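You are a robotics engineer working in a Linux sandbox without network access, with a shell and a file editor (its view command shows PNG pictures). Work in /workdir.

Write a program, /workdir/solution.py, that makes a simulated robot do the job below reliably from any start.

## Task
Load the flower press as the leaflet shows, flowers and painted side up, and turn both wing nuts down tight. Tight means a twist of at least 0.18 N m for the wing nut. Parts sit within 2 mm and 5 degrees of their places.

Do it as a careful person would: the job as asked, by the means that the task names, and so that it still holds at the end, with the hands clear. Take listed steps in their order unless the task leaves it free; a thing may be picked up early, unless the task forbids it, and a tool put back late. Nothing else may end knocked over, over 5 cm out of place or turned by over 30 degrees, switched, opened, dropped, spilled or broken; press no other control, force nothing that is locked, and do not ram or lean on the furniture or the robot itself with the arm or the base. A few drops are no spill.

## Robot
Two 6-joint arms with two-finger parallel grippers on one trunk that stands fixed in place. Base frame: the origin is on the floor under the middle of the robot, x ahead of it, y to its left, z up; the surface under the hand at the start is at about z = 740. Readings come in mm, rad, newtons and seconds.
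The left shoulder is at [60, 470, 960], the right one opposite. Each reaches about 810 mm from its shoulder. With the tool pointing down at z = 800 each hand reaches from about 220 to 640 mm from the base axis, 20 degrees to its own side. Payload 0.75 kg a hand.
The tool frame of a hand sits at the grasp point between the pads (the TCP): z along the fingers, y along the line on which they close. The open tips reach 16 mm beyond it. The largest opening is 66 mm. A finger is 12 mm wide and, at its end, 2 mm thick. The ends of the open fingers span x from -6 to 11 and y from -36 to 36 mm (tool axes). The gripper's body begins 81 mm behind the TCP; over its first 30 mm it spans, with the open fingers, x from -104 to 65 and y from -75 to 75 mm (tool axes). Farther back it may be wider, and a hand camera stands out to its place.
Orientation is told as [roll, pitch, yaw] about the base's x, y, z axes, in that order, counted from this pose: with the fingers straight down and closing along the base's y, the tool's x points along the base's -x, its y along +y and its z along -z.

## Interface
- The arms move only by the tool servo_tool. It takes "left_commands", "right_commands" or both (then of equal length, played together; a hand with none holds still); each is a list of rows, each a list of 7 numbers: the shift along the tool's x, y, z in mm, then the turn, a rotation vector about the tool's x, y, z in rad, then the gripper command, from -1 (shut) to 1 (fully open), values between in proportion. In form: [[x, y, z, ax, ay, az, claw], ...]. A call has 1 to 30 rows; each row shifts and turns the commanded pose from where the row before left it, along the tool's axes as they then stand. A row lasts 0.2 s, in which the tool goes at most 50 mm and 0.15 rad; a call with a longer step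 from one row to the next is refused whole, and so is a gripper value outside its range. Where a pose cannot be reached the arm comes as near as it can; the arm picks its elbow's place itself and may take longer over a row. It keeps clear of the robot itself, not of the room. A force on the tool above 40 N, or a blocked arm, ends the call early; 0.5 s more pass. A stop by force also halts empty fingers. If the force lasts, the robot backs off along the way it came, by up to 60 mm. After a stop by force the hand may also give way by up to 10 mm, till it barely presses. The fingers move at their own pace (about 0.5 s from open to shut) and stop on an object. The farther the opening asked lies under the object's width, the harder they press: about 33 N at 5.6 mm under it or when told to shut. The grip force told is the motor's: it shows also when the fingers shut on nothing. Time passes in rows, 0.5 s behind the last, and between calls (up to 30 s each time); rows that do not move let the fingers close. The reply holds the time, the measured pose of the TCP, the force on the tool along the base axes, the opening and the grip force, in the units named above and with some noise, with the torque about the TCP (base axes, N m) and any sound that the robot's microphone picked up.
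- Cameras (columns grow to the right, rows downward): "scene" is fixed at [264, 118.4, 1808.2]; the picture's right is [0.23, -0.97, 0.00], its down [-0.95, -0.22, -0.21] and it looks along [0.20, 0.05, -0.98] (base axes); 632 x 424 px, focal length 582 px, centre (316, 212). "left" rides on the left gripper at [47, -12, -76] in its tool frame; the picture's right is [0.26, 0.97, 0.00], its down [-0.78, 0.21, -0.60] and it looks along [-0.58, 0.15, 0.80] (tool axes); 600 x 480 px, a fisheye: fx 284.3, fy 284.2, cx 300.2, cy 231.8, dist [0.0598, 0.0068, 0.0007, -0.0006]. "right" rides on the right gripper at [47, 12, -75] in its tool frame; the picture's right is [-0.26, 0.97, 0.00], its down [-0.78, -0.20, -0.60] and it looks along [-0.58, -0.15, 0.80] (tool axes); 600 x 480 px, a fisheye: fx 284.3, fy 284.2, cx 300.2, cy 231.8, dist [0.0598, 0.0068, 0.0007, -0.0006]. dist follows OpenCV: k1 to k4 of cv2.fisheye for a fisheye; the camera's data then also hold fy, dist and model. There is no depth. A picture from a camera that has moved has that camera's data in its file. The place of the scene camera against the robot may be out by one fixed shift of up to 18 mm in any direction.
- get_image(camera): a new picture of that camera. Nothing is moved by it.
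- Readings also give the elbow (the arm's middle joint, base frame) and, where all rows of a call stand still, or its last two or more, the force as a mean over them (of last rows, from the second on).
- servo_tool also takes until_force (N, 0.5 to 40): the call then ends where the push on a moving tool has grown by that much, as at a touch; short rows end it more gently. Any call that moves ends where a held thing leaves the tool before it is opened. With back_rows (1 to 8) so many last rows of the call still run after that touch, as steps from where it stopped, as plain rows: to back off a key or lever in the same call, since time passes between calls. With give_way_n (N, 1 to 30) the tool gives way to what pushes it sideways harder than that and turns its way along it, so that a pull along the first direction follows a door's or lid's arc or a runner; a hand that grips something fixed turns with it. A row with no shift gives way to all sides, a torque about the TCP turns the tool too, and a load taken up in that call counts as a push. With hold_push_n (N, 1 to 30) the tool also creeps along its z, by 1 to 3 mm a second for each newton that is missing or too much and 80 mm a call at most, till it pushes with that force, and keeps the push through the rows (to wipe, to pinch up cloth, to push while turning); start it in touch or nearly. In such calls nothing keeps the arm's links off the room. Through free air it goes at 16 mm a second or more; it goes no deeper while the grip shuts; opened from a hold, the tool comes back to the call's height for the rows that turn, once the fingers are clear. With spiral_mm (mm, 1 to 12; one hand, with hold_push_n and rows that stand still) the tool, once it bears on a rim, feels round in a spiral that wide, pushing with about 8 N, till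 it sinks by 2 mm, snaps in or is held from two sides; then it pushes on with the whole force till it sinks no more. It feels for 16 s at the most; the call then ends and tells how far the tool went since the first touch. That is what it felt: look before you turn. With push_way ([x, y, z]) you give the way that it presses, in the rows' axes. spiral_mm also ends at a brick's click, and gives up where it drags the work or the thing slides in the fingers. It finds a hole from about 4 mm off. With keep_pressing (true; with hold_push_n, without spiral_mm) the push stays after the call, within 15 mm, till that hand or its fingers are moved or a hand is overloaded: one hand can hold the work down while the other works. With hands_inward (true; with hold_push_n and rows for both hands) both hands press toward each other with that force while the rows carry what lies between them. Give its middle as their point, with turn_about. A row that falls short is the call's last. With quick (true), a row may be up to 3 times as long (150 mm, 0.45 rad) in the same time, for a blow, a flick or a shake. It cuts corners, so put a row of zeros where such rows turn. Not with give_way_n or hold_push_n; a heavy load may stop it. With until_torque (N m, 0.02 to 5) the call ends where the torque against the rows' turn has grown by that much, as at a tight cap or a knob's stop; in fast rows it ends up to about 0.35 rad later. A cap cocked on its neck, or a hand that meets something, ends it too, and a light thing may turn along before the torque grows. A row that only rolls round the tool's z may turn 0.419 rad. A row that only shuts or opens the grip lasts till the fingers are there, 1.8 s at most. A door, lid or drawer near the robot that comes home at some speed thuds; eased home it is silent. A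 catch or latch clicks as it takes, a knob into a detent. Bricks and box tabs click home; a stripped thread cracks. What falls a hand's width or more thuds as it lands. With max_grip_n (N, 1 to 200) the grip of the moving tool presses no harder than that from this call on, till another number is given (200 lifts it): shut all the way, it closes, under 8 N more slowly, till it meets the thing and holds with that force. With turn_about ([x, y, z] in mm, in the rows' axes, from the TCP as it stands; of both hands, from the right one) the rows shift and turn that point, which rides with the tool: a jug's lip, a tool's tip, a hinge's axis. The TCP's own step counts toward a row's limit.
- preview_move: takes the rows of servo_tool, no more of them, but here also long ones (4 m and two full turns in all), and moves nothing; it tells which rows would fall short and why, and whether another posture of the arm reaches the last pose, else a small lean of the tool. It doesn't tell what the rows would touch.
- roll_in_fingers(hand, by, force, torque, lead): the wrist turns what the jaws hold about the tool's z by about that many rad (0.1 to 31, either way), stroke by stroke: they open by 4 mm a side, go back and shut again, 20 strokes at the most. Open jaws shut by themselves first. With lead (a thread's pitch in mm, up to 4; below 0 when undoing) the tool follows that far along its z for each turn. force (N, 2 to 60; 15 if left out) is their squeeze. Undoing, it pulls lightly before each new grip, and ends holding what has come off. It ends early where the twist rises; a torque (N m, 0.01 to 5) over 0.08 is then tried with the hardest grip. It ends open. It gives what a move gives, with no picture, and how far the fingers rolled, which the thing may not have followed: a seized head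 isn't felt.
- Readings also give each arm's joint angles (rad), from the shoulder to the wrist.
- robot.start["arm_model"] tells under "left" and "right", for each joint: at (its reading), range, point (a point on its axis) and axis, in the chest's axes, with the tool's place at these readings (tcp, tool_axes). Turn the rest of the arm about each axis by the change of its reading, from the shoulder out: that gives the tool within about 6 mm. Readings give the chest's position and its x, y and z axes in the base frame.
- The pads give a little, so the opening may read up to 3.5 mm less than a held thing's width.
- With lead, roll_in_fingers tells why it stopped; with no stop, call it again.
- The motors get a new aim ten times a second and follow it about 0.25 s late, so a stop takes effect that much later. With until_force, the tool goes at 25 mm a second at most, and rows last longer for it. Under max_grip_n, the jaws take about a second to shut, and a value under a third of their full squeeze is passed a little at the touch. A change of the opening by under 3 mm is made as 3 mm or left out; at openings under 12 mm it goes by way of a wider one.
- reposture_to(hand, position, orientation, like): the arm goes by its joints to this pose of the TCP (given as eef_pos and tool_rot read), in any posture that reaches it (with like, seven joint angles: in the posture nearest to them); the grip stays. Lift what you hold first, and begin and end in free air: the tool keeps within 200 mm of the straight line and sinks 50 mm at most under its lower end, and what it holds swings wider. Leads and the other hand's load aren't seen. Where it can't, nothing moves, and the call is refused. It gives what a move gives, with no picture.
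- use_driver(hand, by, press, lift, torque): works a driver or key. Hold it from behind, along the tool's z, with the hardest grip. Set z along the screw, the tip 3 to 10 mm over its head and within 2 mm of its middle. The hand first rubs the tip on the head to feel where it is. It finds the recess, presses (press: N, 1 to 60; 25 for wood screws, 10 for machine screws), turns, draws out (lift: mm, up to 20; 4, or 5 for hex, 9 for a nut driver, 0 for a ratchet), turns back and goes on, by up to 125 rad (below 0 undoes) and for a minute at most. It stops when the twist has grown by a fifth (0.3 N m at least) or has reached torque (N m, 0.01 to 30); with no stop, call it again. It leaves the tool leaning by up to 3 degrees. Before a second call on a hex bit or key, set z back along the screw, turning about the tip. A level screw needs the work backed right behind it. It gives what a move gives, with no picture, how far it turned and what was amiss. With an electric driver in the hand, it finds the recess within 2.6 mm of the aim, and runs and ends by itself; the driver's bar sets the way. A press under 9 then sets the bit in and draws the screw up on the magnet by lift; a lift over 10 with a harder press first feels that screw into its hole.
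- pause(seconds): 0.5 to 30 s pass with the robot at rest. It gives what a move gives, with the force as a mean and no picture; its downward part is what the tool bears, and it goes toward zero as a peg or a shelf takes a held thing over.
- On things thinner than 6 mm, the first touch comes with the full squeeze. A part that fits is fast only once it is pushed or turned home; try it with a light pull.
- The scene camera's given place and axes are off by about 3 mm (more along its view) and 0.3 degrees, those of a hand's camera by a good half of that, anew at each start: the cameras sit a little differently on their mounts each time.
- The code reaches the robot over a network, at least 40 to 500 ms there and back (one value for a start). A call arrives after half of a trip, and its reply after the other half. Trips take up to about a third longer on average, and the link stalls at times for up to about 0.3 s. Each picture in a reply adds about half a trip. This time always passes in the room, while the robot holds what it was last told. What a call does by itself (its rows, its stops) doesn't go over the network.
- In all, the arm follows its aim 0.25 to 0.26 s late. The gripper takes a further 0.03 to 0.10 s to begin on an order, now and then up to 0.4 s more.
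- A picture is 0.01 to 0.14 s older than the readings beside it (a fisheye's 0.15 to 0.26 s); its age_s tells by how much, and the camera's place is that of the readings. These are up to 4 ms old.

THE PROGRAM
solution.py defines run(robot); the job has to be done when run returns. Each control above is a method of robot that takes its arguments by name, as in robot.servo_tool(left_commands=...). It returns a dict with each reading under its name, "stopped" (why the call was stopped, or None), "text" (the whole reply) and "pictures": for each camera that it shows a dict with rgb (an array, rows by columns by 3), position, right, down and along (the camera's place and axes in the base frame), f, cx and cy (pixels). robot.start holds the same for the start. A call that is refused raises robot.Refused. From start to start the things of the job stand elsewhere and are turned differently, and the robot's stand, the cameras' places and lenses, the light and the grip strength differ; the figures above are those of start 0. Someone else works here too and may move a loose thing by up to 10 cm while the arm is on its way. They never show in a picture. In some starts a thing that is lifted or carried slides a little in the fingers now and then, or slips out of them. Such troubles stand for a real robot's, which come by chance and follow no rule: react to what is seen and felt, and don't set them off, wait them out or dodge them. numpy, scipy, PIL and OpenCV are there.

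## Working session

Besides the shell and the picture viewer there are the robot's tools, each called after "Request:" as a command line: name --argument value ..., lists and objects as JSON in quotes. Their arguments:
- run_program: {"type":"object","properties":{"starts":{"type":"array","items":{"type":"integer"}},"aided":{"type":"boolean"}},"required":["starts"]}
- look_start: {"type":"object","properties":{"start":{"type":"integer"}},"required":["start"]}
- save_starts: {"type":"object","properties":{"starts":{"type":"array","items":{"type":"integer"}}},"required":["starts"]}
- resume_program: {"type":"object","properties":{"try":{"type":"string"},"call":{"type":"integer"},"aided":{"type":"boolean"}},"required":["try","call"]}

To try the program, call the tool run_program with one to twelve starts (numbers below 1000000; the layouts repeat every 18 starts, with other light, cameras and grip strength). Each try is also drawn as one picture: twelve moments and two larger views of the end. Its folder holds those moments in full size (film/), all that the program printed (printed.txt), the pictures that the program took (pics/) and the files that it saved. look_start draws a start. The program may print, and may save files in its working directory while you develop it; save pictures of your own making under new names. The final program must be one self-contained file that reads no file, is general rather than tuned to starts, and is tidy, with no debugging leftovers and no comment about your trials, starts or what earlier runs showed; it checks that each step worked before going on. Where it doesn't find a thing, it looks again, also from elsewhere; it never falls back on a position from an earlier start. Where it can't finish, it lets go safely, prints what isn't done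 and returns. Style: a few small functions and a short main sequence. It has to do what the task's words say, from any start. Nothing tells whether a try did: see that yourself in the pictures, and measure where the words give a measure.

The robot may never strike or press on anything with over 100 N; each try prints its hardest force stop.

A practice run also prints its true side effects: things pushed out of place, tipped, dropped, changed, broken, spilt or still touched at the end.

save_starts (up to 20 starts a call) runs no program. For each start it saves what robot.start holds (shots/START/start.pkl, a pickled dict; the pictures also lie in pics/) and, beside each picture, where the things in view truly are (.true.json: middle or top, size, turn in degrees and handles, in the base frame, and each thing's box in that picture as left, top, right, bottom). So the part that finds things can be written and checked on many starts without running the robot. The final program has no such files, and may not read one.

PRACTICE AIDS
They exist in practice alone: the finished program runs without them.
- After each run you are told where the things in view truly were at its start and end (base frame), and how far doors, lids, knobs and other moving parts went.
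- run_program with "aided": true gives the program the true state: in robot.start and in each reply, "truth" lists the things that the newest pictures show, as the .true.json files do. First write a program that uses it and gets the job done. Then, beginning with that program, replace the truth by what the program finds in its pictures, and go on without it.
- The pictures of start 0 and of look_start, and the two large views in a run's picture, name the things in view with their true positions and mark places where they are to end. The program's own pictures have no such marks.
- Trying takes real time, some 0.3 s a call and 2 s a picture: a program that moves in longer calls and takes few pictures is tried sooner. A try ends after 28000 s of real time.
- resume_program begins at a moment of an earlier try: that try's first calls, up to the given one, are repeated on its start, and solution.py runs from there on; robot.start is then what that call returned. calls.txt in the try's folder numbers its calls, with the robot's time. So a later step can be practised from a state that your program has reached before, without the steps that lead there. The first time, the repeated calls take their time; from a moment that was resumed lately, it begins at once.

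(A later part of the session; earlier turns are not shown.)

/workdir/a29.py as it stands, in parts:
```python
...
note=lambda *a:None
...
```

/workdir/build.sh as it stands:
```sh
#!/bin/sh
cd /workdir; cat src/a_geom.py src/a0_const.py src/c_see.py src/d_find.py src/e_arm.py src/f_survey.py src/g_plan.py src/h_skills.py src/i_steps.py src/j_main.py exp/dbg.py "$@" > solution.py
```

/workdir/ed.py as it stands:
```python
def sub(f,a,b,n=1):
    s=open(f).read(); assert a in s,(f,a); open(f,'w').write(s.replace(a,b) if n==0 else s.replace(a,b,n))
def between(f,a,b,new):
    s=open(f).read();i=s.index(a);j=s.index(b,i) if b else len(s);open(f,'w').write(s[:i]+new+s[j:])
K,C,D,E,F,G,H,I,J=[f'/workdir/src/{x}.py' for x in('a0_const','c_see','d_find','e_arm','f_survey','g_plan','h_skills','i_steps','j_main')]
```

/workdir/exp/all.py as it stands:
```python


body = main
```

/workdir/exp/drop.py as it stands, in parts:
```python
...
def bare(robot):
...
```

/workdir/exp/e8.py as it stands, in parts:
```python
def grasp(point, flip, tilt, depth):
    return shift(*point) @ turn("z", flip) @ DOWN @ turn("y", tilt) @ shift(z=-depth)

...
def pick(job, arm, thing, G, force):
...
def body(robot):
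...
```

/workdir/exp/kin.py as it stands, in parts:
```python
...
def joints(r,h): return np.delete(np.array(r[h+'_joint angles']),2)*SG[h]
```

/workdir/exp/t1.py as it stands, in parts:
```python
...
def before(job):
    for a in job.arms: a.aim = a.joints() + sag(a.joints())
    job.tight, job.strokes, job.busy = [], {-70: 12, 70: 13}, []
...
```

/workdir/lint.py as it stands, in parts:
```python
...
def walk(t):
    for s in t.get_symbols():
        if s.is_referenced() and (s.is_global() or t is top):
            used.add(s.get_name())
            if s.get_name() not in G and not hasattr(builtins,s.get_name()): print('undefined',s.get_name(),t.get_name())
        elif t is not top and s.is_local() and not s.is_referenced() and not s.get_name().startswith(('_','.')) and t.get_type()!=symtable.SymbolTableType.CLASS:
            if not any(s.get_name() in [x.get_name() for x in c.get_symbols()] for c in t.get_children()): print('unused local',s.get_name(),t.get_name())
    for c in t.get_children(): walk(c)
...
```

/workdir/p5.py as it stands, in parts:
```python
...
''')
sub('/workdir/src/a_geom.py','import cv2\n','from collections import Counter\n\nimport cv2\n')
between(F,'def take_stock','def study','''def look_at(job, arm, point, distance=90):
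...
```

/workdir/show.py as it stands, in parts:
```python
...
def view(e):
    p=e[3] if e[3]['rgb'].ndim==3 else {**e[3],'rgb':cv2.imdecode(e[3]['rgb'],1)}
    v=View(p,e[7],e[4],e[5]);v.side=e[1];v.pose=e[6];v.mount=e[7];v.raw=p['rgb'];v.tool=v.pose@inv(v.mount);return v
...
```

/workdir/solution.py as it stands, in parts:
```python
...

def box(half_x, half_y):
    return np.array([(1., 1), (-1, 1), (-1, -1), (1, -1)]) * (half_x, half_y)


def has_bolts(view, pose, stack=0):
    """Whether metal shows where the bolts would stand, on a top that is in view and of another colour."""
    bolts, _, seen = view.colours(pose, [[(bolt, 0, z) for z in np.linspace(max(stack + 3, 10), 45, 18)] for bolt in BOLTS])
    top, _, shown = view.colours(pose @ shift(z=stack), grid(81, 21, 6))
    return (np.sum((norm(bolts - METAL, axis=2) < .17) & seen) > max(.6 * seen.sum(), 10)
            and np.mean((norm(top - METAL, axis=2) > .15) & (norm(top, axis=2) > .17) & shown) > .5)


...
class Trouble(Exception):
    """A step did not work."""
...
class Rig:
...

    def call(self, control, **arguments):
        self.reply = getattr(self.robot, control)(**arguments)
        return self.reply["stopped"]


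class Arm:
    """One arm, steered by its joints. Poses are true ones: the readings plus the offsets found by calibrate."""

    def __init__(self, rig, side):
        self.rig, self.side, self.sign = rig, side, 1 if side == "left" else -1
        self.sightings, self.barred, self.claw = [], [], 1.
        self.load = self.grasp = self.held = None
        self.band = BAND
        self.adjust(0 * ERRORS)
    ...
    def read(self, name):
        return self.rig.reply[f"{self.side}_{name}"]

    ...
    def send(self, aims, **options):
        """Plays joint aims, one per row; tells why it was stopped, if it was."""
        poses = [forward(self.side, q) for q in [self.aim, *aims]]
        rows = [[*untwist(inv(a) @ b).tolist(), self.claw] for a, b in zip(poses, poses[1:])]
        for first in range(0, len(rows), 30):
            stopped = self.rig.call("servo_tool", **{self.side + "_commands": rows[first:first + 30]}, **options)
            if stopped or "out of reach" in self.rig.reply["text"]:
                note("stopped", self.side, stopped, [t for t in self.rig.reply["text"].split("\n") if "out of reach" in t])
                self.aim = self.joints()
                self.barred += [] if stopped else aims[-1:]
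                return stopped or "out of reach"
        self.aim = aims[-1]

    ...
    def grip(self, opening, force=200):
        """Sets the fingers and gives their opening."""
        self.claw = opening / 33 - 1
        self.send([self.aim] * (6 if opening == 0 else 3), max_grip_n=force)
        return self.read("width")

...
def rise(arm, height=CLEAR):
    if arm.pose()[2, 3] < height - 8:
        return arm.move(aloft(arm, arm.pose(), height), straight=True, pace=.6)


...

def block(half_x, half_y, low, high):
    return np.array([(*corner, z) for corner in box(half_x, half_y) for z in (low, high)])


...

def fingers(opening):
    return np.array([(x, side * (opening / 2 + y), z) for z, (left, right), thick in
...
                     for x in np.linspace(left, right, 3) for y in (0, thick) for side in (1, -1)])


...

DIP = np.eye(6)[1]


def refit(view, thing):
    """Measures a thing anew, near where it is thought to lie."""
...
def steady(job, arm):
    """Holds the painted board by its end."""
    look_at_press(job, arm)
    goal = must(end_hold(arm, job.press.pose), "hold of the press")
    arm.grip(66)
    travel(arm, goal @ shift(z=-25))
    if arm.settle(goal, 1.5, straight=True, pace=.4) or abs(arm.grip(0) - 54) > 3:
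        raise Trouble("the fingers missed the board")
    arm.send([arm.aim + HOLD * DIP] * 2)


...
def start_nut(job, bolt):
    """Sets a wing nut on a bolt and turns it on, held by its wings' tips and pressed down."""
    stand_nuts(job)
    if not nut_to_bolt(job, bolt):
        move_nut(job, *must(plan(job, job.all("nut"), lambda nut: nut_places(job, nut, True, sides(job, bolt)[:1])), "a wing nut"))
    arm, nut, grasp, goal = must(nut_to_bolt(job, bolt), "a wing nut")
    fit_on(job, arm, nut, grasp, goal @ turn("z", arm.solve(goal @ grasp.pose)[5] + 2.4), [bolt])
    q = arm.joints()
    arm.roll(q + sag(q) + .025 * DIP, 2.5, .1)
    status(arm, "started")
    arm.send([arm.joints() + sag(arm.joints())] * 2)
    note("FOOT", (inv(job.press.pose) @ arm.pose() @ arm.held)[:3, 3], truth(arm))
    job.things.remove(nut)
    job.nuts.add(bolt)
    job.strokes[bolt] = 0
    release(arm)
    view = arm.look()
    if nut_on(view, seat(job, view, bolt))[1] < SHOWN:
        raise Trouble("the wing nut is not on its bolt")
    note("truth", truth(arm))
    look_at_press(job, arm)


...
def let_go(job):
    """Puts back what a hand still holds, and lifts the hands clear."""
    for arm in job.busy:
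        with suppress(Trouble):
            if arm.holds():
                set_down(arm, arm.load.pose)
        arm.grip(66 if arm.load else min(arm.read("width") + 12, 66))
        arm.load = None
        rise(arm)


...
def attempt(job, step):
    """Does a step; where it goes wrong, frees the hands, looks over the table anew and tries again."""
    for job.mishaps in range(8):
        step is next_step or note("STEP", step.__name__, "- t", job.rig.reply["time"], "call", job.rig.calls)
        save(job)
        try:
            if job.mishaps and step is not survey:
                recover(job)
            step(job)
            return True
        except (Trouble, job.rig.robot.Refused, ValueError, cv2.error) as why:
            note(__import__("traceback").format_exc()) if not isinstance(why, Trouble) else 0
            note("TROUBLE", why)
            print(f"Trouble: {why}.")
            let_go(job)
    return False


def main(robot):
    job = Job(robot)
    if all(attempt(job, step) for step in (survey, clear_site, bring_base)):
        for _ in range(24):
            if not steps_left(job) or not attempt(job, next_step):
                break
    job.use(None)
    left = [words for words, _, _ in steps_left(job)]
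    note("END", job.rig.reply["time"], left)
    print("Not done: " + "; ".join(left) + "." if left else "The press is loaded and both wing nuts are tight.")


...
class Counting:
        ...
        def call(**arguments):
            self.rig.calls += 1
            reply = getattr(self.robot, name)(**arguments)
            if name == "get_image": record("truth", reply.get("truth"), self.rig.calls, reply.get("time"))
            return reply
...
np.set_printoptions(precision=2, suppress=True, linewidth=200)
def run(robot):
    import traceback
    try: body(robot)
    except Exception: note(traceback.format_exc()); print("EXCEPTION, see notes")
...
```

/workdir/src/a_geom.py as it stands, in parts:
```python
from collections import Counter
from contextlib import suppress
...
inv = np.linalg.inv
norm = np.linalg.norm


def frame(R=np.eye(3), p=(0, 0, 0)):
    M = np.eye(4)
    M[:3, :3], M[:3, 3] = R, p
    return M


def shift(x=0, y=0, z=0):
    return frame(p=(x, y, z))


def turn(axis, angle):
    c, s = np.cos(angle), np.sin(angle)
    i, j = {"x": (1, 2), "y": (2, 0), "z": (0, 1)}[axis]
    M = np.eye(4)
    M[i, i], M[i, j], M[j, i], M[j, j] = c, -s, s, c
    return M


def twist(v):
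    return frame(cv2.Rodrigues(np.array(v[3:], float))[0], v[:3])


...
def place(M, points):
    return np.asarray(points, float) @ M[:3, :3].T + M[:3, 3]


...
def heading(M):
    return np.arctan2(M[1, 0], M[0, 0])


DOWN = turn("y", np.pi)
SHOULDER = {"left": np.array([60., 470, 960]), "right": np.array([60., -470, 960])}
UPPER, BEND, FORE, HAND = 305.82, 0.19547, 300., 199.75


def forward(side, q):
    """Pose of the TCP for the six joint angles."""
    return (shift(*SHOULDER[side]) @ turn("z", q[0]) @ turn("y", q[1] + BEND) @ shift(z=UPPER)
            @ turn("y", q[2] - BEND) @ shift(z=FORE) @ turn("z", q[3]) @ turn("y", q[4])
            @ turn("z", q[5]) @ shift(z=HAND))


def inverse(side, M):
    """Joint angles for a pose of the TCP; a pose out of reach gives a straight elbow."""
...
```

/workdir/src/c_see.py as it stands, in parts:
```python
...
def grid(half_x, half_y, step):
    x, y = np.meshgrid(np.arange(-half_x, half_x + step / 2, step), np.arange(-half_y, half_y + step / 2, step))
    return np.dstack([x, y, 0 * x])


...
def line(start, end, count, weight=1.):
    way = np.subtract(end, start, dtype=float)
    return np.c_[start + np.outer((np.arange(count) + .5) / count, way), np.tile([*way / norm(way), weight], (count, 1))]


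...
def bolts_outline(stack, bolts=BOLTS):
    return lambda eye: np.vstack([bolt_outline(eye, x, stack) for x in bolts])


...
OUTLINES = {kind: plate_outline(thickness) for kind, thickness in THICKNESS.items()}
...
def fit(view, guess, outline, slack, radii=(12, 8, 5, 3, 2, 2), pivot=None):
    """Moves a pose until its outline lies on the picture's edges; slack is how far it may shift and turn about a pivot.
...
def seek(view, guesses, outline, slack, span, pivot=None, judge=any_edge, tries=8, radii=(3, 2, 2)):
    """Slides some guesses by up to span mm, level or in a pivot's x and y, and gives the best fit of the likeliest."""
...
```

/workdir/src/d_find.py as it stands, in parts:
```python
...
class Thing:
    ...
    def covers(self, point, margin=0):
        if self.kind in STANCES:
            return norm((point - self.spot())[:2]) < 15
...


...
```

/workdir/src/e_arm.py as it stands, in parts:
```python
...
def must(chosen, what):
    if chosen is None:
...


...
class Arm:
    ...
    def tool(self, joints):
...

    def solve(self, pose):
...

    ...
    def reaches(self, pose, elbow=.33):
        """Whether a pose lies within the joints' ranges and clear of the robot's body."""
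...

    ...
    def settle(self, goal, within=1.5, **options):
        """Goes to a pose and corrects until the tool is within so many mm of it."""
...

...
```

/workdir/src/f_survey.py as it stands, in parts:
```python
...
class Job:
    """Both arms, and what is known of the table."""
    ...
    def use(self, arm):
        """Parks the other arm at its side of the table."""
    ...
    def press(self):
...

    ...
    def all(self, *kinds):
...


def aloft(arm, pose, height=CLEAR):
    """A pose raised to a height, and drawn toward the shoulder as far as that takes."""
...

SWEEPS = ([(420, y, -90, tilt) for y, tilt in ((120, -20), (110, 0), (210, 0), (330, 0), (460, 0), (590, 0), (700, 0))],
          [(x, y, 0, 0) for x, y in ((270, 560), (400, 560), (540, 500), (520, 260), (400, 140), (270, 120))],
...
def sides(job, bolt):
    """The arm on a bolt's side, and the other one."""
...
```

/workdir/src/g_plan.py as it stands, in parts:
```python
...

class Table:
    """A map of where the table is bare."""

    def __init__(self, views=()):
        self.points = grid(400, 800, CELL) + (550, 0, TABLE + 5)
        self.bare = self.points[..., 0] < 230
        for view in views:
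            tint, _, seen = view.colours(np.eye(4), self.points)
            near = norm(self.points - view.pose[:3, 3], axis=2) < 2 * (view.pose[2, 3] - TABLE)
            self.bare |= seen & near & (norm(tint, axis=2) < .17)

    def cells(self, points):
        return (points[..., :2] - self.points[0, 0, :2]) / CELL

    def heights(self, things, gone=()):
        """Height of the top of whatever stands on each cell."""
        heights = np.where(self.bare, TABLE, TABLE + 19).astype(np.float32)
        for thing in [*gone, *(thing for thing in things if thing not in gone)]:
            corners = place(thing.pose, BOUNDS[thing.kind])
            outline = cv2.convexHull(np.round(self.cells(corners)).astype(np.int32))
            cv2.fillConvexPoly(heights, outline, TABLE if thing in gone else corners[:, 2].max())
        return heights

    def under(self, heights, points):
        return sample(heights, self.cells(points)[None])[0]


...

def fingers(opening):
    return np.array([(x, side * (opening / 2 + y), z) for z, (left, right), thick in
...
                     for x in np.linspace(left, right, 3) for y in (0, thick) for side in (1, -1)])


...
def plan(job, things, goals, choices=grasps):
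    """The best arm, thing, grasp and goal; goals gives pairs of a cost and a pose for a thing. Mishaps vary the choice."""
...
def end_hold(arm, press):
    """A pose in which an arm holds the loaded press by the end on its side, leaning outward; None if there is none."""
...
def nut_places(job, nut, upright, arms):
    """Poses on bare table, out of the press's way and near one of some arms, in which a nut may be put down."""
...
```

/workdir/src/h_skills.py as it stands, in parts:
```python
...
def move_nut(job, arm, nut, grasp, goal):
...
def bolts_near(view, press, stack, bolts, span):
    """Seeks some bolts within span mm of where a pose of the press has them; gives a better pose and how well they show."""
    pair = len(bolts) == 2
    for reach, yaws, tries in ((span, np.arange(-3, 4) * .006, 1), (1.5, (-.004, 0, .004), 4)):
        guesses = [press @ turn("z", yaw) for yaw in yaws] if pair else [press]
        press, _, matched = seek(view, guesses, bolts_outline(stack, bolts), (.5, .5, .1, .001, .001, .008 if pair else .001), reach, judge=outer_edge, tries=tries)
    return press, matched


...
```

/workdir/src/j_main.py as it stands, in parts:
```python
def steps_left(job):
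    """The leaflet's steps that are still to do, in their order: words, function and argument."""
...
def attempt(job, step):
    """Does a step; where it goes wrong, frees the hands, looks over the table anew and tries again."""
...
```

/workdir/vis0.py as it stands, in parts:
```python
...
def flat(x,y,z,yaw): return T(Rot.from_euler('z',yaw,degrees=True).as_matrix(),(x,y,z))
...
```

```bash
cd /workdir && cat > e16.py <<'E'
from ed import *
A='/workdir/src/a_geom.py'
sub(A,'from collections import Counter','''"""Loads the flower press and turns both wing nuts down tight.

The hand cameras find the parts by fitting their outlines to the pictures, and calibrate the soft arms on them. The base is
brought to where both hands reach it, the parts are threaded on its bolts, and one hand holds the press while the other
turns each wing nut. Lengths are in mm and angles in rad; a pose is a 4 x 4 matrix. The main sequence is at the end.
"""
from collections import Counter''')
sub(A,'''norm = np.linalg.norm


''','''norm = np.linalg.norm


# ---------------------------------------------------------------- geometry

''')
sub(A,'''def twist(v):
''','''def twist(v):
    """The pose that a shift and a rotation vector give; untwist is the reverse."""
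''')
sub(A,'''DOWN = turn("y", np.pi)
SHOULDER = {"left": np.array([60., 470, 960]), "right": np.array([60., -470, 960])}
UPPER, BEND, FORE, HAND = 305.82, 0.19547, 300., 199.75


''','')
open(K,'w').write('''

# ---------------------------------------------------------------- the robot's measures

DOWN = turn("y", np.pi)
SHOULDER = {"left": np.array([60., 470, 960]), "right": np.array([60., -470, 960])}
UPPER, BEND, FORE, HAND = 305.82, 0.19547, 300., 199.75  # the links, and the crook of the upper one
MOUNT = {side: frame(Rotation.from_euler("xyz", (-36.65, 0, 90 + 14.83 * s), degrees=True).as_matrix(), (47.1, 12.55 * s, -75.75))
         for side, s in (("left", -1), ("right", 1))}  # the cameras on the hands
BAND = np.array([3, 18, 6, 3.2, 4.5, 3.9]) * 1e-3  # how far friction keeps each joint behind its aim
SOFTNESS = np.array([0, 1, .36, 1.12, .49, 1])
ERRORS = np.array([.02, .015, .015, .04, .03, .05] + [1.5] * 3 + [.004] * 3 + [2.5] * 3 + [.012] * 2)  # likely sizes; see Arm.adjust
DIP = np.eye(6)[1]  # lowers the hand by the shoulder alone
TRUNK = 201.  # the robot's body reaches up to this x

# Points in the tool's frame: where things are pinched, a finger's corners, the hand's corners and its underside.
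PINCH = np.array([2.5, 0, 11])
FINGER = np.array([(7., 0, 16), (-2, 0, 16), (7, 4, 15), (-17, 0, -54), (20, 0, -60), (30, 28, -59), (-36, 41, -81)])
SHELL = np.array([(x * a, y * b, z) for x, y, z in ((14, 62, -60), (25, 25, -162)) for a in (1, -1) for b in (1, -1)]
                 + [(-94, 0, -149), (56, 0, -80)])
BODY = np.array([(x, y, z) for xs, half, z in (((-22, 0, 22), 78, -70), ((40, 58), 22, -68), ((66,), 22, -80), ((-104, -90, -75, -60), 35, -86))
                 for x in xs for y in np.linspace(-half, half, half // 7 + 1)])


# ---------------------------------------------------------------- the parts' measures

TABLE, CLEAR = 740., 850.  # the table's height, and one above all that stands on it
LAYERS = ("pad", "daisy", "pad", "violet", "pad", "fern", "pad", "board")  # as the leaflet shows, from the base up
THICKNESS = {"pad": 4, "daisy": 3, "violet": 3, "fern": 3, "board": 12, "base": 14}  # these plates are all 170 x 54
STACK = sum(THICKNESS[kind] for kind in LAYERS)
BOLTS, BOLT_LENGTH = (-70, 70), 48  # a bolt goes by its place along the base
WING = np.array([(5.7, 1.4), (11.3, 3.4), (17, 10.3), (16.3, 17.2), (11.6, 17.8), (8.9, 16.3), (5.3, 8.6)])
BOUNDS = {kind: block(87, 29, -thickness, 0) for kind, thickness in THICKNESS.items()}
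BOUNDS.update(base=block(89, 31, -14, BOLT_LENGTH), washer=block(9, 9, -2, 0), nut=block(9, 19, -2, 19))

# How parts lie: the tops of the plates and of the washers on their rests, and the poses of small parts over their ground.
RESTING = {"pad": TABLE + 18, "daisy": TABLE + 17, "violet": TABLE + 17, "fern": TABLE + 17, "base": TABLE + 14}
RIDGE = TABLE + 16
STANCES = {"nut": [shift(z=z) @ turn("y", pitch) @ turn("z", roll) @ shift(z=-9) for z, pitch, roll in
                   ((9, 0, 0), (7, 1.57, 0), (7, 1.57, .34), (7, 1.57, -.34), (5.6, 2.08, 0))],
           "washer": [shift(z=z) @ turn("y", pitch) for z, pitch in ((2, 0), (6, 0), (16, 0), (4, .25), (10, .6), (12, .95))]}

METAL = (.27, .14)  # the tint of steel
CONTRAST = np.array([(200, -200, 0), (65, 65, -130), (25, 25, 25)], np.float32)  # at an edge, colour counts more than brightness
LOOSE = (20, 20, 20, .2, .2, .2)  # how far a fit may shift and turn a pose
SMALL_SLACK = {"nut": (3, 3, 1, .02, .02, .1), "washer": (3, 3, 1, .05, .05, .01)}
FAIR = {"pad": .6, "daisy": .6, "violet": .6, "fern": .6, "board": .6, "base": .45, "washer": .4, "nut": .4}  # share of an outline to match
SHOWN = .45  # the same for a wing nut on a bolt

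FORCE = {"pad": 10, "daisy": 8, "violet": 8, "fern": 8, "board": 25, "base": 200, "washer": 200, "nut": 25}  # limits of the grip, N
TIGHT = .65  # N m as read: the 0.18 asked for, and well over the wrist's friction on top
STROKES = 12  # half turns that take a wing nut down
''')
between(G,"def block(half_x","def fingers(","")
between(D,"def box(half_x","def has_bolts(","")
sub(A,'''def forward(side, q):''','''def box(half_x, half_y):
    return np.array([(1., 1), (-1, 1), (-1, -1), (1, -1)]) * (half_x, half_y)


def block(half_x, half_y, low, high):
    return np.array([(*corner, z) for corner in box(half_x, half_y) for z in (low, high)])


def forward(side, q):''')
sub(H,'''DIP = np.eye(6)[1]


''','')
sub(H,'HOLD * DIP','.025 * DIP')
between(E,"    def call(self, control","class Arm:",'''    def servo(self, **arguments):
        try:
            self.reply = self.robot.servo_tool(**arguments)
        except self.robot.Refused as why:
            raise Trouble(f"a move was refused: {why}") from why
        return self.reply["stopped"]


''')
sub(E,'self.rig.call("servo_tool", ','self.rig.servo(')
sub(I,'''        arm.grip(66 if arm.load else min(arm.read("width") + 12, 66))
        arm.load = None
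        rise(arm)
''','''        with suppress(Trouble):
            arm.grip(66 if arm.load else min(arm.read("width") + 12, 66))
            rise(arm)
        arm.load = None
''')
sub(J,"(Trouble, job.rig.robot.Refused, ValueError, cv2.error)","(Trouble, ValueError, cv2.error)")
E
python e16.py && cat > strip.py <<'E'
# builds the clean solution.py from src
import ast,sys
names='a_geom a0_const c_see d_find e_arm f_survey g_plan h_skills i_steps j_main'.split()
s=''.join(open(f'/workdir/src/{n}.py').read() for n in names)
DBG={'note','record','status','save','truth'}
kill=set()
for n in ast.walk(ast.parse(s)):
    if isinstance(n,ast.Expr) and any(isinstance(c,ast.Call) and isinstance(c.func,ast.Name) and c.func.id in DBG for c in ast.walk(n)):
        kill|=set(range(n.lineno,n.end_lineno+1))
L=s.split('\n')
if '-v' in sys.argv: print(*(L[i-1].strip()[:150] for i in sorted(kill)),sep='\n')
s='\n'.join(l for i,l in enumerate(L,1) if i not in kill).replace('def main(robot):','def run(robot):')
ast.parse(s)
open(sys.argv[1],'w').write(s)
print(len(s.split('\n')),'lines; longest',max(map(len,s.split('\n'))),'over 130:',sum(len(l)>130 for l in s.split('\n')))
E
python strip.py clean.py -v; ./build.sh exp/all.py; python lint.py | grep -v "unused local"; cat lint.py | head -30; awk 'length>130 {print FILENAME":"FNR": "$0}' clean.py
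```

```text
note("seated", (inv(seat) @ pose)[:3, 3], round(matched, 2), round(metal_share(view, "washer", pose), 2), round(norm(hole - METAL), 2))
record("fit", "washer", pose)
note("nut", (inv(seat) @ pose)[:3, 3].round(1), round(heading(pose), 2), round(matched, 2))
record("fit", "nut", pose)
note("stopped", self.side, stopped, [t for t in self.rig.reply["text"].split("\n") if "out of reach" in t])
record("move", self.side, start, end, self.joints(), self.band, touching, self.read("contact_force"))
record("pic", self.side, "", picture, view.joints, self.read("width"), view.pose, self.mount)
note("calibrated", len(sights), len(plates), x[:n * len(arms)].round(1), np.percentile([norm(miss(x[c], *s)) for c, s in sights], [50, 80, 100]))
note("small", np.array(point), sorted((round(float(g.matched), 2) for g in guesses), reverse=True)[:3], thing and (thing.kind, thing.pose[:3, 3], thin
thing and record("fit", thing.kind, thing.pose)
note("press", untwist(inv(press.pose) @ pose) * (1, 1, 1, 1e3, 1e3, 1e3), round(matched, 2))
record("fit", job.stack(), pose)
note("groups", dict(job.missing()), [(t.kind, round(float(t.matched), 2), *t.pose[:3, 3].round().tolist()) for t in job.things])
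note("plan", best and (best[0].side, best[1].kind, best[1].pose[:3, 3].round(), best[2].cost, round(least, 1), best[3][:3, 3].round()))
note("refit", thing.kind, untwist(inv(thing.pose) @ pose) * (1, 1, 1, 1e3, 1e3, 1e3), round(matched, 2))
record("fit", thing.stack or thing.kind, pose)
record("fit", load.kind, pose)
note("in hand", load.kind, untwist(inv(pinch) @ pose @ inv(arm.held) @ shift(*PINCH)) * (1, 1, 1, 1e3, 1e3, 1e3), round(matched, 2), arm.read("width")
load.kind in THICKNESS and record("fit", load.kind, pose)
note("at grasp", untwist(inv(thing.pose @ grasp.pose) @ arm.pose()) * (1, 1, 1, 1e3, 1e3, 1e3))
note("width", arm.read("width"))
note("set down", untwist(inv(goal) @ arm.pose() @ arm.held) * (1, 1, 1, 1e3, 1e3, 1e3))
note("bolts", untwist(inv(rough) @ pose) * (1, 1, 1, 1e3, 1e3, 1e3), round(matched, 2))
record("fit", job.stack(), pose)
note("lined up", attempt, error, (place(arm.pose(), holes) - targets)[:, 2])
note("SUNK", arm.load.kind, sunk, dip, arm.read("contact_force"))
(stopped or torque > .25) and status(arm, "roll")
status(arm, "started")
note("FOOT", (inv(job.press.pose) @ arm.pose() @ arm.held)[:3, 3], truth(arm))
note("truth", truth(arm))
note("truth", truth(arm))
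note("STROKE", job.strokes[bolt], round(turned, 2), fast)
note("TIGHT" if bolt in job.tight else "SNUG", "after", job.strokes[bolt])
note("STEP", step.__name__, argument, "t", job.rig.reply["time"], "call", job.rig.calls)
step is next_step or note("STEP", step.__name__, "- t", job.rig.reply["time"], "call", job.rig.calls)
save(job)
note(__import__("traceback").format_exc()) if not isinstance(why, Trouble) else 0
note("TROUBLE", why)
note("END", job.rig.reply["time"], left)
1560 lines; longest 164 over 130: 30
undefined CELL __init__
undefined CELL cells
undefined CELL room
unused {'run', 'plate_outline', 'restore'}
import ast,builtins,sys,symtable
src=open(sys.argv[1] if len(sys.argv)>1 else 'solution.py').read()
top=symtable.symtable(src,'s','exec');G={s.get_name() for s in top.get_symbols() if s.is_assigned() or s.is_imported() or s.is_namespace()}
used=set()
def walk(t):
    for s in t.get_symbols():
        if s.is_referenced() and (s.is_global() or t is top):
            used.add(s.get_name())
            if s.get_name() not in G and not hasattr(builtins,s.get_name()): print('undefined',s.get_name(),t.get_name())
        elif t is not top and s.is_local() and not s.is_referenced() and not s.get_name().startswith(('_','.')) and t.get_type()!=symtable.SymbolTableType.CLASS:
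            if not any(s.get_name() in [x.get_name() for x in c.get_symbols()] for c in t.get_children()): print('unused local',s.get_name(),t.get_name())
    for c in t.get_children(): walk(c)
walk(top);print('unused',G-used)
clean.py:97: ERRORS = np.array([.02, .015, .015, .04, .03, .05] + [1.5] * 3 + [.004] * 3 + [2.5] * 3 + [.012] * 2)  # likely sizes; see Arm.adjust
clean.py:106: BODY = np.array([(x, y, z) for xs, half, z in (((-22, 0, 22), 78, -70), ((40, 58), 22, -68), ((66,), 22, -80), ((-104, -90, -75, -60), 35, -86))
clean.py:132: FAIR = {"pad": .6, "daisy": .6, "violet": .6, "fern": .6, "board": .6, "base": .45, "washer": .4, "nut": .4}  # share of an outline to match
clean.py:135: FORCE = {"pad": 10, "daisy": 8, "violet": 8, "fern": 8, "board": 25, "base": 200, "washer": 200, "nut": 25}  # limits of the grip, N
clean.py:227:     return np.vstack([line(right + foot, right + top, 12, min(slant, 1)), rim[outward > -sine], line(left + top, left + foot, 12, min(slant, 1))])
clean.py:260:     wing = (abs(x) < 1.2) & np.all([(z2 - z1) * (abs(y) - y1) < (y2 - y1) * (z - z1) for (y1, z1), (y2, z2) in zip(WING, np.roll(WING, -1, 0))], 0)
clean.py:434:     seen &= (norm(points - view.pose[:3, 3], axis=2) < 2 * (view.pose[2, 3] - TABLE)) & (abs(points[..., 0] - 520) < 330) & (abs(points[..., 1]) < 760)
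clean.py:452:         pose, information, matched = seek(view, guesses, press_outline(stack), (15, 15, 1, .003, .003, .2), 12, radii=(6, 3, 2, 2))
clean.py:465:             pose, information, matched = max((fit(view, start, OUTLINES[kind], LOOSE, (8, 5, 3, 2, 2)) for start in (pose, level)), key=lambda found: found[2])
clean.py:477:     area = cv2.filter2D(metal * 1., -1, np.clip(1 - (radius / 20) ** 2, 0, 1)) - cv2.filter2D(np.where(seen, metal, .1), -1, 1. * (abs(radius - 27) < 5))
clean.py:481:     peaks = (area > 25) & (area == cv2.dilate(area, np.ones((21, 21), np.uint8))) & (within > 0) & (abs(points[..., 0] - 473) < 257)
clean.py:589:         return inverse(self.side, frame(Rotation.from_euler("xyz", self.read("tool_rot")).as_matrix(), self.read("eef_pos")) @ DOWN)
clean.py:797:           [(x, y, -70, tilt) for x, y, tilt in ((330, 60, -10), (330, 200, 0), (520, 180, -15), (560, 280, 0), (560, 400, 0), (500, 530, 0), (400, 660, 0))])
clean.py:843:                if all(norm((guess.spot() - place(press.pose, (bolt, 0, 0)))[:2]) > 7 for press in job.all("base") for bolt in BOLTS)]
clean.py:865:     pose, _, matched = seek(view, guesses, press.outline, (5, 5, .3 if press.stack else 1.5, .003, .003, .05), 9, radii=(5, 3, 2, 2))
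clean.py:990:                      ((16, (-2.5, 7.5), 2), (8, (-5, 10), 5), (0, (-8, 12), 7), (-20, (-16, 16), 14), (-33, (-22, 22), 18), (-55, (-32, 32), 24))
clean.py:1020:             for x, cost in ((28, 0), (14, .5), (60, 1)) for end in (1, -1) for tilt in (0, 10, 20, 28, 36, 44) for lean in (0, 8, -8)]
clean.py:1026:     if tips[:, 2].min() < TABLE or np.any(body[:, 2] < np.maximum(job.table.under(heights, body) + 6, TABLE + 13)) or not arm.reaches(pose):
clean.py:1087:     return all(norm((bolts - SHOULDER[arm.side])[:, :2], axis=1).min() < 565 and end_hold(arm, press) is not None for arm in job.arms)
clean.py:1099:                 far = np.array([norm((place(pose, (bolt, 0, 0)) - shoulder)[:2]) for bolt in BOLTS for shoulder in SHOULDER.values()])
clean.py:1115:         if len(chosen) < 8 and far[i] < 575 and distance(spots[i:i + 1]) > 30 and all(norm(spots[i] - spots[j]) > 70 for j in chosen):
clean.py:1118:         stances = [(lean ** 2 * 12, shift(z=7 * abs(np.sin(lean))) @ turn("y", lean)) for lean in (0, -.2, .2, -.4, .4, -.55, .55)]
clean.py:1121:     return [(costs[i] + cost, flat(*spots[i], yaw) @ stance) for i in chosen for yaw in np.radians(np.arange(0, 360, 45)) for cost, stance in stances]
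clean.py:1132:         pose, _, matched = seek(view, [thing.pose @ turn("z", roll) for roll in rolls], thing.outline, (3, 3, .5, .02, .02, .1), 6)
clean.py:1221:         press, _, matched = seek(view, guesses, bolts_outline(stack, bolts), (.5, .5, .1, .001, .001, .008 if pair else .001), reach, judge=outer_edge, tries=tries)
clean.py:1231:         fits = [(fit(view, washer @ below, bolts_outline(STACK, bolts), (.25, .25, .01, 1e-4, 1e-4, 1e-4), (2, 2, 2))[0], matched)]
clean.py:1234:     pose, matched = max(((pose, matched - norm((pose - rough)[:2, 3]) / 35) for pose, matched in fits), key=lambda found: found[1])
clean.py:1330:     """Pushes the wings round with the fingers' edges. Tells how far the nut turned against a load, and whether it then stood fast:
clean.py:1439:         move_nut(job, *must(plan(job, job.all("nut"), lambda nut: nut_places(job, nut, True, sides(job, bolt)[:1])), "a wing nut"))
clean.py:1462:     across = (hand(*nut[:2, 3], RESTING["base"] + STACK + 21 + max(height, 3), heading(nut) + quarter) for quarter in (-np.pi / 2, np.pi / 2))
```

```bash
cd /workdir && python - <<'E'
from ed import *
sub(G,'''class Table:
    """A map of where the table is bare."""
''','''CELL = 2.5


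class Table:
    """A map of where the table is bare."""
''')
E
python strip.py before.py && cat > e17.py <<'E'
from ed import *
def brk(f,a,b,indent):
    sub(f,a+' '+b,a+'\n'+' '*indent+b)
sub(K,'''ERRORS = np.array([.02, .015, .015, .04, .03, .05] + [1.5] * 3 + [.004] * 3 + [2.5] * 3 + [.012] * 2)  # likely sizes; see Arm.adjust''',
 '''ERRORS = np.array([.02, .015, .015, .04, .03, .05] + [1.5] * 3 + [.004] * 3 + [2.5] * 3 + [.012] * 2)  # units of Arm.adjust''')
sub(K,'''BODY = np.array([(x, y, z) for xs, half, z in (((-22, 0, 22), 78, -70), ((40, 58), 22, -68), ((66,), 22, -80), ((-104, -90, -75, -60), 35, -86))
''','''BODY = np.array([(x, y, z) for xs, half, z in
                 (((-22, 0, 22), 78, -70), ((40, 58), 22, -68), ((66,), 22, -80), ((-104, -90, -75, -60), 35, -86))
''')
sub(K,'''FAIR = {"pad": .6, "daisy": .6, "violet": .6, "fern": .6, "board": .6, "base": .45, "washer": .4, "nut": .4}  # share of an outline to match
SHOWN = .45  # the same for a wing nut on a bolt
''','''
# The share of its outline that has to match for a part to count as seen, and the same for a wing nut on a bolt.
FAIR = {"pad": .6, "daisy": .6, "violet": .6, "fern": .6, "board": .6, "base": .45, "washer": .4, "nut": .4}
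SHOWN = .45
''')
sub(K,"# limits of the grip, N","# of the grip, N")
brk(C,"rim[outward > -sine],","line(left + top",22)
brk(C,"(y2 - y1) * (z - z1)","for (y1, z1), (y2, z2)",36)
sub(D,'''    seen &= (norm(points - view.pose[:3, 3], axis=2) < 2 * (view.pose[2, 3] - TABLE)) & (abs(points[..., 0] - 520) < 330) & (abs(points[..., 1]) < 760)
''','''    seen &= norm(points - view.pose[:3, 3], axis=2) < 2 * (view.pose[2, 3] - TABLE)
    seen &= (abs(points[..., 0] - 520) < 330) & (abs(points[..., 1]) < 760)
''')
brk(D,"(15, 15, 1, .003, .003, .2), 12,","radii=(6, 3, 2, 2))",42)
sub(D,'''            pose, information, matched = max((fit(view, start, OUTLINES[kind], LOOSE, (8, 5, 3, 2, 2)) for start in (pose, level)), key=lambda found: found[2])
''','''            fits = (fit(view, start, OUTLINES[kind], LOOSE, (8, 5, 3, 2, 2)) for start in (pose, level))
            pose, information, matched = max(fits, key=lambda found: found[2])
''')
sub(D,'''np.clip(1 - (radius / 20) ** 2, 0, 1)) - cv2.filter2D(''','''np.clip(1 - (radius / 20) ** 2, 0, 1))
    area -= cv2.filter2D(''')
sub(D,''' & (within > 0) & (abs(points[..., 0] - 473) < 257)''','''
    peaks &= (within > 0) & (abs(points[..., 0] - 473) < 257)''')
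sub(E,'''        return inverse(self.side, frame(Rotation.from_euler("xyz", self.read("tool_rot")).as_matrix(), self.read("eef_pos")) @ DOWN)
''','''        R = Rotation.from_euler("xyz", self.read("tool_rot")).as_matrix()
        return inverse(self.side, frame(R, self.read("eef_pos")) @ DOWN)
''')
brk(F,"[(x, y, -70, tilt) for x, y, tilt in","((330, 60, -10)",11)
sub(F,"SWEEPS = (","# Poses of the left hand from which it looks over its half of the table: x, y, and yaw and tilt in degrees.\nSWEEPS = (")
brk(F,"(bolt, 0, 0)))[:2]) > 7","for press in",22)
sub(F,'''    pose, _, matched = seek(view, guesses, press.outline, (5, 5, .3 if press.stack else 1.5, .003, .003, .05), 9, radii=(5, 3, 2, 2))
''','''    slack = (5, 5, .3 if press.stack else 1.5, .003, .003, .05)
    pose, _, matched = seek(view, guesses, press.outline, slack, 9, radii=(5, 3, 2, 2))
''')
brk(G,"(0, (-8, 12), 7),","(-20, (-16, 16), 14)",22)
sub(G,'''def fingers(opening):
''','''def fingers(opening):
    """Points on both fingers, in the tool's frame."""
''')
brk(G,"for end in (1, -1)","for tilt in (0, 10, 20, 28",12)
sub(G,'''    if tips[:, 2].min() < TABLE or np.any(body[:, 2] < np.maximum(job.table.under(heights, body) + 6, TABLE + 13)) or not arm.reaches(pose):
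''','''    lowest = np.maximum(job.table.under(heights, body) + 6, TABLE + 13)
    if tips[:, 2].min() < TABLE or np.any(body[:, 2] < lowest) or not arm.reaches(pose):
''')
brk(G,"and end_hold(arm, press) is not None","for arm in job.arms)",15)
brk(G,"- shoulder)[:2])","for bolt in BOLTS for shoulder",32)
sub(G,'''        if len(chosen) < 8 and far[i] < 575 and distance(spots[i:i + 1]) > 30 and all(norm(spots[i] - spots[j]) > 70 for j in chosen):
''','''        if (len(chosen) < 8 and far[i] < 575 and distance(spots[i:i + 1]) > 30
                and all(norm(spots[i] - spots[j]) > 70 for j in chosen)):
''')
brk(G,'@ turn("y", lean))',"for lean in (0, -.2",19)
brk(G,"flat(*spots[i], yaw) @ stance)","for i in chosen",12)
sub(H,'''        pose, _, matched = seek(view, [thing.pose @ turn("z", roll) for roll in rolls], thing.outline, (3, 3, .5, .02, .02, .1), 6)
''','''        guesses = [thing.pose @ turn("z", roll) for roll in rolls]
        pose, _, matched = seek(view, guesses, thing.outline, (3, 3, .5, .02, .02, .1), 6)
''')
sub(H,'''    pair = len(bolts) == 2
''','''    pair = len(bolts) == 2
    slack = (.5, .5, .1, .001, .001, .008 if pair else .001)
''')
sub(H,"bolts_outline(stack, bolts), (.5, .5, .1, .001, .001, .008 if pair else .001), reach","bolts_outline(stack, bolts), slack, reach")
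sub(H,'''        fits = [(fit(view, washer @ below, bolts_outline(STACK, bolts), (.25, .25, .01, 1e-4, 1e-4, 1e-4), (2, 2, 2))[0], matched)]
''','''        pose = fit(view, washer @ below, bolts_outline(STACK, bolts), (.25, .25, .01, 1e-4, 1e-4, 1e-4), (2, 2, 2))[0]
        fits = [(pose, matched)]
''')
brk(H,"for pose, matched in fits),","key=lambda found: found[1])",24)
sub(H,'''    """Pushes the wings round with the fingers' edges. Tells how far the nut turned against a load, and whether it then stood fast:
    the twist rose well beyond that at which it still turned, or so high that a finger slipped."""
''','''    """Pushes the wings round with the fingers' edges; tells how far the nut turned against a load, and whether it stood fast.

    It stands fast when the twist rises well beyond that at which it still turned, or so high that a finger slips.
    """
''')
sub(I,'''        move_nut(job, *must(plan(job, job.all("nut"), lambda nut: nut_places(job, nut, True, sides(job, bolt)[:1])), "a wing nut"))
''','''        nearer = plan(job, job.all("nut"), lambda nut: nut_places(job, nut, True, sides(job, bolt)[:1]))
        move_nut(job, *must(nearer, "a wing nut"))
''')
brk(I,"heading(nut) + quarter)","for quarter in",14)
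E
python e17.py && python strip.py clean.py && python lint.py clean.py; python - <<'E'
import ast,difflib
a,b=(ast.unparse(ast.parse(open(f).read())).split('\n') for f in('/workdir/before.py','/workdir/clean.py'))
for l in difflib.unified_diff(a,b,n=0,lineterm=''):
    if l[0] in '+-': print(l[:190])
E
```

```text
1563 lines; longest 164 over 130: 30
1595 lines; longest 130 over 130: 0
unused local low block
unused local high block
unused local eye lambda
unused local judge seek
unused local which spot_shapes
unused local bolt has_bolts
unused local light kind_of_plate
unused local points oblongs
unused local x find_press
unused local y find_press
unused local yaw find_press
unused local seat nut_on
unused local energy sag
unused local between move
unused local aim roll
unused local kinds all
unused local kinds find_small
unused local near measure_press
unused local opening fingers
unused local scope grasps
unused local z grasps
unused local pose meets
unused local grasp meets
unused local stances nut_places
unused local base lambda
unused local press lambda
unused local plate lambda
unused local washer lambda
unused local bolt nut_to_bolt
unused local nut lambda
unused local nut lambda
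unused {'run', 'plate_outline'}
--- 
+++ 
-    seen &= (norm(points - view.pose[:3, 3], axis=2) < 2 * (view.pose[2, 3] - TABLE)) & (abs(points[..., 0] - 520) < 330) & (abs(points[..., 1]) < 760)
+    seen &= norm(points - view.pose[:3, 3], axis=2) < 2 * (view.pose[2, 3] - TABLE)
+    seen &= (abs(points[..., 0] - 520) < 330) & (abs(points[..., 1]) < 760)
-            pose, information, matched = max((fit(view, start, OUTLINES[kind], LOOSE, (8, 5, 3, 2, 2)) for start in (pose, level)), key=lambda found: found[2])
+            fits = (fit(view, start, OUTLINES[kind], LOOSE, (8, 5, 3, 2, 2)) for start in (pose, level))
+            pose, information, matched = max(fits, key=lambda found: found[2])
-    area = cv2.filter2D(metal * 1.0, -1, np.clip(1 - (radius / 20) ** 2, 0, 1)) - cv2.filter2D(np.where(seen, metal, 0.1), -1, 1.0 * (abs(radius - 27) < 5))
+    area = cv2.filter2D(metal * 1.0, -1, np.clip(1 - (radius / 20) ** 2, 0, 1))
+    area -= cv2.filter2D(np.where(seen, metal, 0.1), -1, 1.0 * (abs(radius - 27) < 5))
-    peaks = (area > 25) & (area == cv2.dilate(area, np.ones((21, 21), np.uint8))) & (within > 0) & (abs(points[..., 0] - 473) < 257)
+    peaks = (area > 25) & (area == cv2.dilate(area, np.ones((21, 21), np.uint8)))
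+    peaks &= (within > 0) & (abs(points[..., 0] - 473) < 257)
-        return inverse(self.side, frame(Rotation.from_euler('xyz', self.read('tool_rot')).as_matrix(), self.read('eef_pos')) @ DOWN)
+        R = Rotation.from_euler('xyz', self.read('tool_rot')).as_matrix()
+        return inverse(self.side, frame(R, self.read('eef_pos')) @ DOWN)
-    pose, _, matched = seek(view, guesses, press.outline, (5, 5, 0.3 if press.stack else 1.5, 0.003, 0.003, 0.05), 9, radii=(5, 3, 2, 2))
+    slack = (5, 5, 0.3 if press.stack else 1.5, 0.003, 0.003, 0.05)
+    pose, _, matched = seek(view, guesses, press.outline, slack, 9, radii=(5, 3, 2, 2))
+    """Points on both fingers, in the tool's frame."""
-    if tips[:, 2].min() < TABLE or np.any(body[:, 2] < np.maximum(job.table.under(heights, body) + 6, TABLE + 13)) or (not arm.reaches(pose)):
+    lowest = np.maximum(job.table.under(heights, body) + 6, TABLE + 13)
+    if tips[:, 2].min() < TABLE or np.any(body[:, 2] < lowest) or (not arm.reaches(pose)):
-        pose, _, matched = seek(view, [thing.pose @ turn('z', roll) for roll in rolls], thing.outline, (3, 3, 0.5, 0.02, 0.02, 0.1), 6)
+        guesses = [thing.pose @ turn('z', roll) for roll in rolls]
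+        pose, _, matched = seek(view, guesses, thing.outline, (3, 3, 0.5, 0.02, 0.02, 0.1), 6)
+    slack = (0.5, 0.5, 0.1, 0.001, 0.001, 0.008 if pair else 0.001)
-        press, _, matched = seek(view, guesses, bolts_outline(stack, bolts), (0.5, 0.5, 0.1, 0.001, 0.001, 0.008 if pair else 0.001), reach, judge=outer_edge, tries=tries)
+        press, _, matched = seek(view, guesses, bolts_outline(stack, bolts), slack, reach, judge=outer_edge, tries=tries)
-        fits = [(fit(view, washer @ below, bolts_outline(STACK, bolts), (0.25, 0.25, 0.01, 0.0001, 0.0001, 0.0001), (2, 2, 2))[0], matched)]
+        pose = fit(view, washer @ below, bolts_outline(STACK, bolts), (0.25, 0.25, 0.01, 0.0001, 0.0001, 0.0001), (2, 2, 2))[0]
+        fits = [(pose, matched)]
-    """Pushes the wings round with the fingers' edges. Tells how far the nut turned against a load, and whether it then stood fast:
-    the twist rose well beyond that at which it still turned, or so high that a finger slipped."""
+    """Pushes the wings round with the fingers' edges; tells how far the nut turned against a load, and whether it stood fast.
+
+    It stands fast when the twist rises well beyond that at which it still turned, or so high that a finger slips.
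+    """
-        move_nut(job, *must(plan(job, job.all('nut'), lambda nut: nut_places(job, nut, True, sides(job, bolt)[:1])), 'a wing nut'))
+        nearer = plan(job, job.all('nut'), lambda nut: nut_places(job, nut, True, sides(job, bolt)[:1]))
+        move_nut(job, *must(nearer, 'a wing nut'))
```

```bash
cd /workdir && cat > exp/drop2.py <<'E'


STATE = {"at": -1, "n": 0}
_fit_on = fit_on
def fit_on(job, arm, thing, grasp, goal, bolts):
    STATE["n"] += 1
    if STATE["n"] == STATE["at"]:
        pick(job, arm, thing, grasp)
        rise(arm)
        a, b = arm.joints(), arm.solve(aloft(arm, goal @ grasp.pose))
        margin = STATE["dice"].uniform(0, 12)
        for t in np.linspace(1, 0, 200):
            pts = grid(85, 27, 9).reshape(-1, 3) if thing.kind in THICKNESS else BOUNDS[thing.kind]
            if not any(job.press.covers(p, margin - 4) for p in place(arm.tool(a + t * (b - a)) @ arm.held, pts)): break
        arm.settle(arm.tool(a + t * (b - a)), 3)
        note("DROP", thing.kind, (arm.pose() @ arm.held)[:3, 3])
        arm.grip(66)
        raise Trouble("dropped on purpose")
    _fit_on(job, arm, thing, grasp, goal, bolts)

class Enough(Exception): pass
_sweep = sweep
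def sweep(job, *a):
    if job.rig.calls > 1150: raise Enough()
    return _sweep(job, *a)

def body(robot):
    dice = STATE["dice"] = np.random.default_rng(int(abs(robot.start["left_eef_pos"][0] * 10 + robot.start["right_eef_pos"][1] * 1000)))
    STATE["at"] = int(dice.choice([-1, -1, -1, -1, 2, 3, 4, 5, 6, 7, 8, 11]))
    note("AT", STATE["at"])
    job = Job(robot)
    with suppress(Enough):
        if all(attempt(job, step) for step in (survey, clear_site, bring_base)):
            for _ in range(24):
                if len(job.nuts) == 2 or not attempt(job, next_step):
                    break
    left = [words for words, _, _ in steps_left(job)]
    note("END", job.rig.reply["time"], left)
    job.use(None)
    print("Not done: " + "; ".join(left) + ".")
E
./build.sh exp/drop2.py; python lint.py | grep -v "unused local"; timeout 300 python a29.py 0 "range(18)" 0.5 1 | cut -c1-200; cp -r src src_037; df -h . | tail -1
```

```text
unused {'run', 'main', 'restore', 'plate_outline'}
0 nut:l40/39[310 210] nut:l40/39[280 315] base:l15/15[261   0] washer:l0/0q0.3,0.77 washer:l0/0q0.5,1.65 nut:l0/0 nut:l0/0 drift12 gap30 5s
1 nut:r25/54[280 180] nut:r40/39[ 340 -180] base:r15/15[277   0] washer:r0/0q-0.5,1.62 washer:l0/0q0.5,1.61 nut:r0/0 nut:l0/0 drift24 gap61 6s
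2 nut:l50/40[385 240] nut:l5/53[ 385 -135] base:l15/15[277   0] washer:l10/10q0.4,1.02 washer:l0/0q0.5,1.60 nut:r0/0 nut:l0/0 drift22 gap61 7s
3 nut:l40/39[400 135] nut:l0/0[304 204] nut:l40/50[ 310 -180] base:l15/15[261   0] washer:r0/0q-0.4,1.67 washer:r0/0q-0.3,0.82 nut:r0/0 nut:l0/0 drift4 gap15 2s
4 nut:l25/54[ 400 -135] nut:l25/54[ 295 -180] base:r30/30[277   0] washer:l0/0q0.3,0.69 washer:l10/10q0.3,1.78 nut:r0/0 nut:r0/0 drift26 gap49 6s
5 nut:l40/50[ 280 -180] nut:r25/25[ 310 -294] nut:r40/50[310 180] base:l0/0[277   0] washer:l10/10q0.4,1.04 washer:r10/10q-0.4,1.04 nut:r0/0 nut:l0/0 drift28 gap44 5s
6 nut:l40/50[ 385 -135] nut:l40/50[ 280 -180] base:l30/30[317 -15] base:r0/0[277   0] washer:l10/10q0.5,1.04 washer:l0/0q0.5,1.61 nut:r0/0 nut:r0/0 drift28 gap131 10s
7 nut:l50/40[280 345] nut:r40/39[ 385 -150] base:l0/0[277   0] washer:l0/0q0.4,0.72 washer:l10/10q0.3,1.79 nut:r0/0 nut:l0/0 drift26 gap157 9s
8 nut:l40/50[ 325 -180] nut:l40/39[295 180] base:r15/15[273   0] washer:r0/0q-0.5,1.61 washer:l0/0q0.5,1.62 nut:r0/0 nut:l0/0 drift20 gap45 5s
9 nut:l25/54[400 180] base:l0/0[273 -60] washer:r0/0q-0.3,1.88 washer:l0/0q0.4,1.32 nut:r40/40[ 424 -180] nut:r40/39[ 415 -180] nut:r0/0 nut:l0/0 drift16 gap30 3s
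10 nut:l40/50[ 280 -180] nut:l0/0[271 315] nut:l25/54[ 385 -120] base:l0/0[277   0] washer:l0/0q0.4,0.72 washer:l0/0q0.5,1.61 nut:r0/0 nut:r0/0 drift24 gap72 9s
11 nut:r15/52[ 355 -165] nut:l35/44[385 -75] base:l0/0[277   0] washer:l10/10q0.4,1.01 washer:l0/0q0.5,1.59 nut:r0/0 nut:r0/0 drift30 gap91 7s
12 nut:r40/50[295 180] nut:l40/50[ 400 -135] base:l30/30[281   0] washer:l10/10q0.5,1.03 washer:l0/0q0.3,1.58 nut:r0/0 nut:l0/0 drift18 gap54 7s
13 nut:l40/50[ 385 -135] nut:l40/50[ 280 -180] base:l30/30[277   0] washer:l10/10q0.4,1.05 washer:l10/10q0.3,1.79 nut:r0/0 nut:r0/0 drift28 gap70 7s
14 nut:l30/37[355 270] base:l0/0[277   0] washer:l10/10q0.4,1.05 washer:l0/0q0.4,1.62 nut:l40/40[301 186] nut:l25/54[295 180] nut:l0/0 nut:l0/0 drift28 gap116 8s
15 nut:l40/50[325 345] nut:l15/43[430 180] base:l0/0[257  30] washer:l0/0q0.4,1.06 washer:l0/0q0.5,1.79 nut:l0/0 nut:l0/0 drift4 gap39 2s
16 nut:r40/39[ 310 -180] nut:l40/39[280 225] base:r15/15[277   0] washer:r0/0q-0.5,1.60 washer:l0/0q0.5,1.62 nut:r0/0 nut:l0/0 drift24 gap36 6s
17 nut:r40/39[ 280 -345] base:l0/0[273  45] washer:l0/0q0.4,1.12 washer:l10/10q0.4,1.97 nut:l30/30[451 225] nut:l25/54[445 225] nut:l0/0 nut:r10/33[340 165] nut:l0/0 drift18 gap45 5s
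/dev/vda        252G  2.7G   79G   4% /
```

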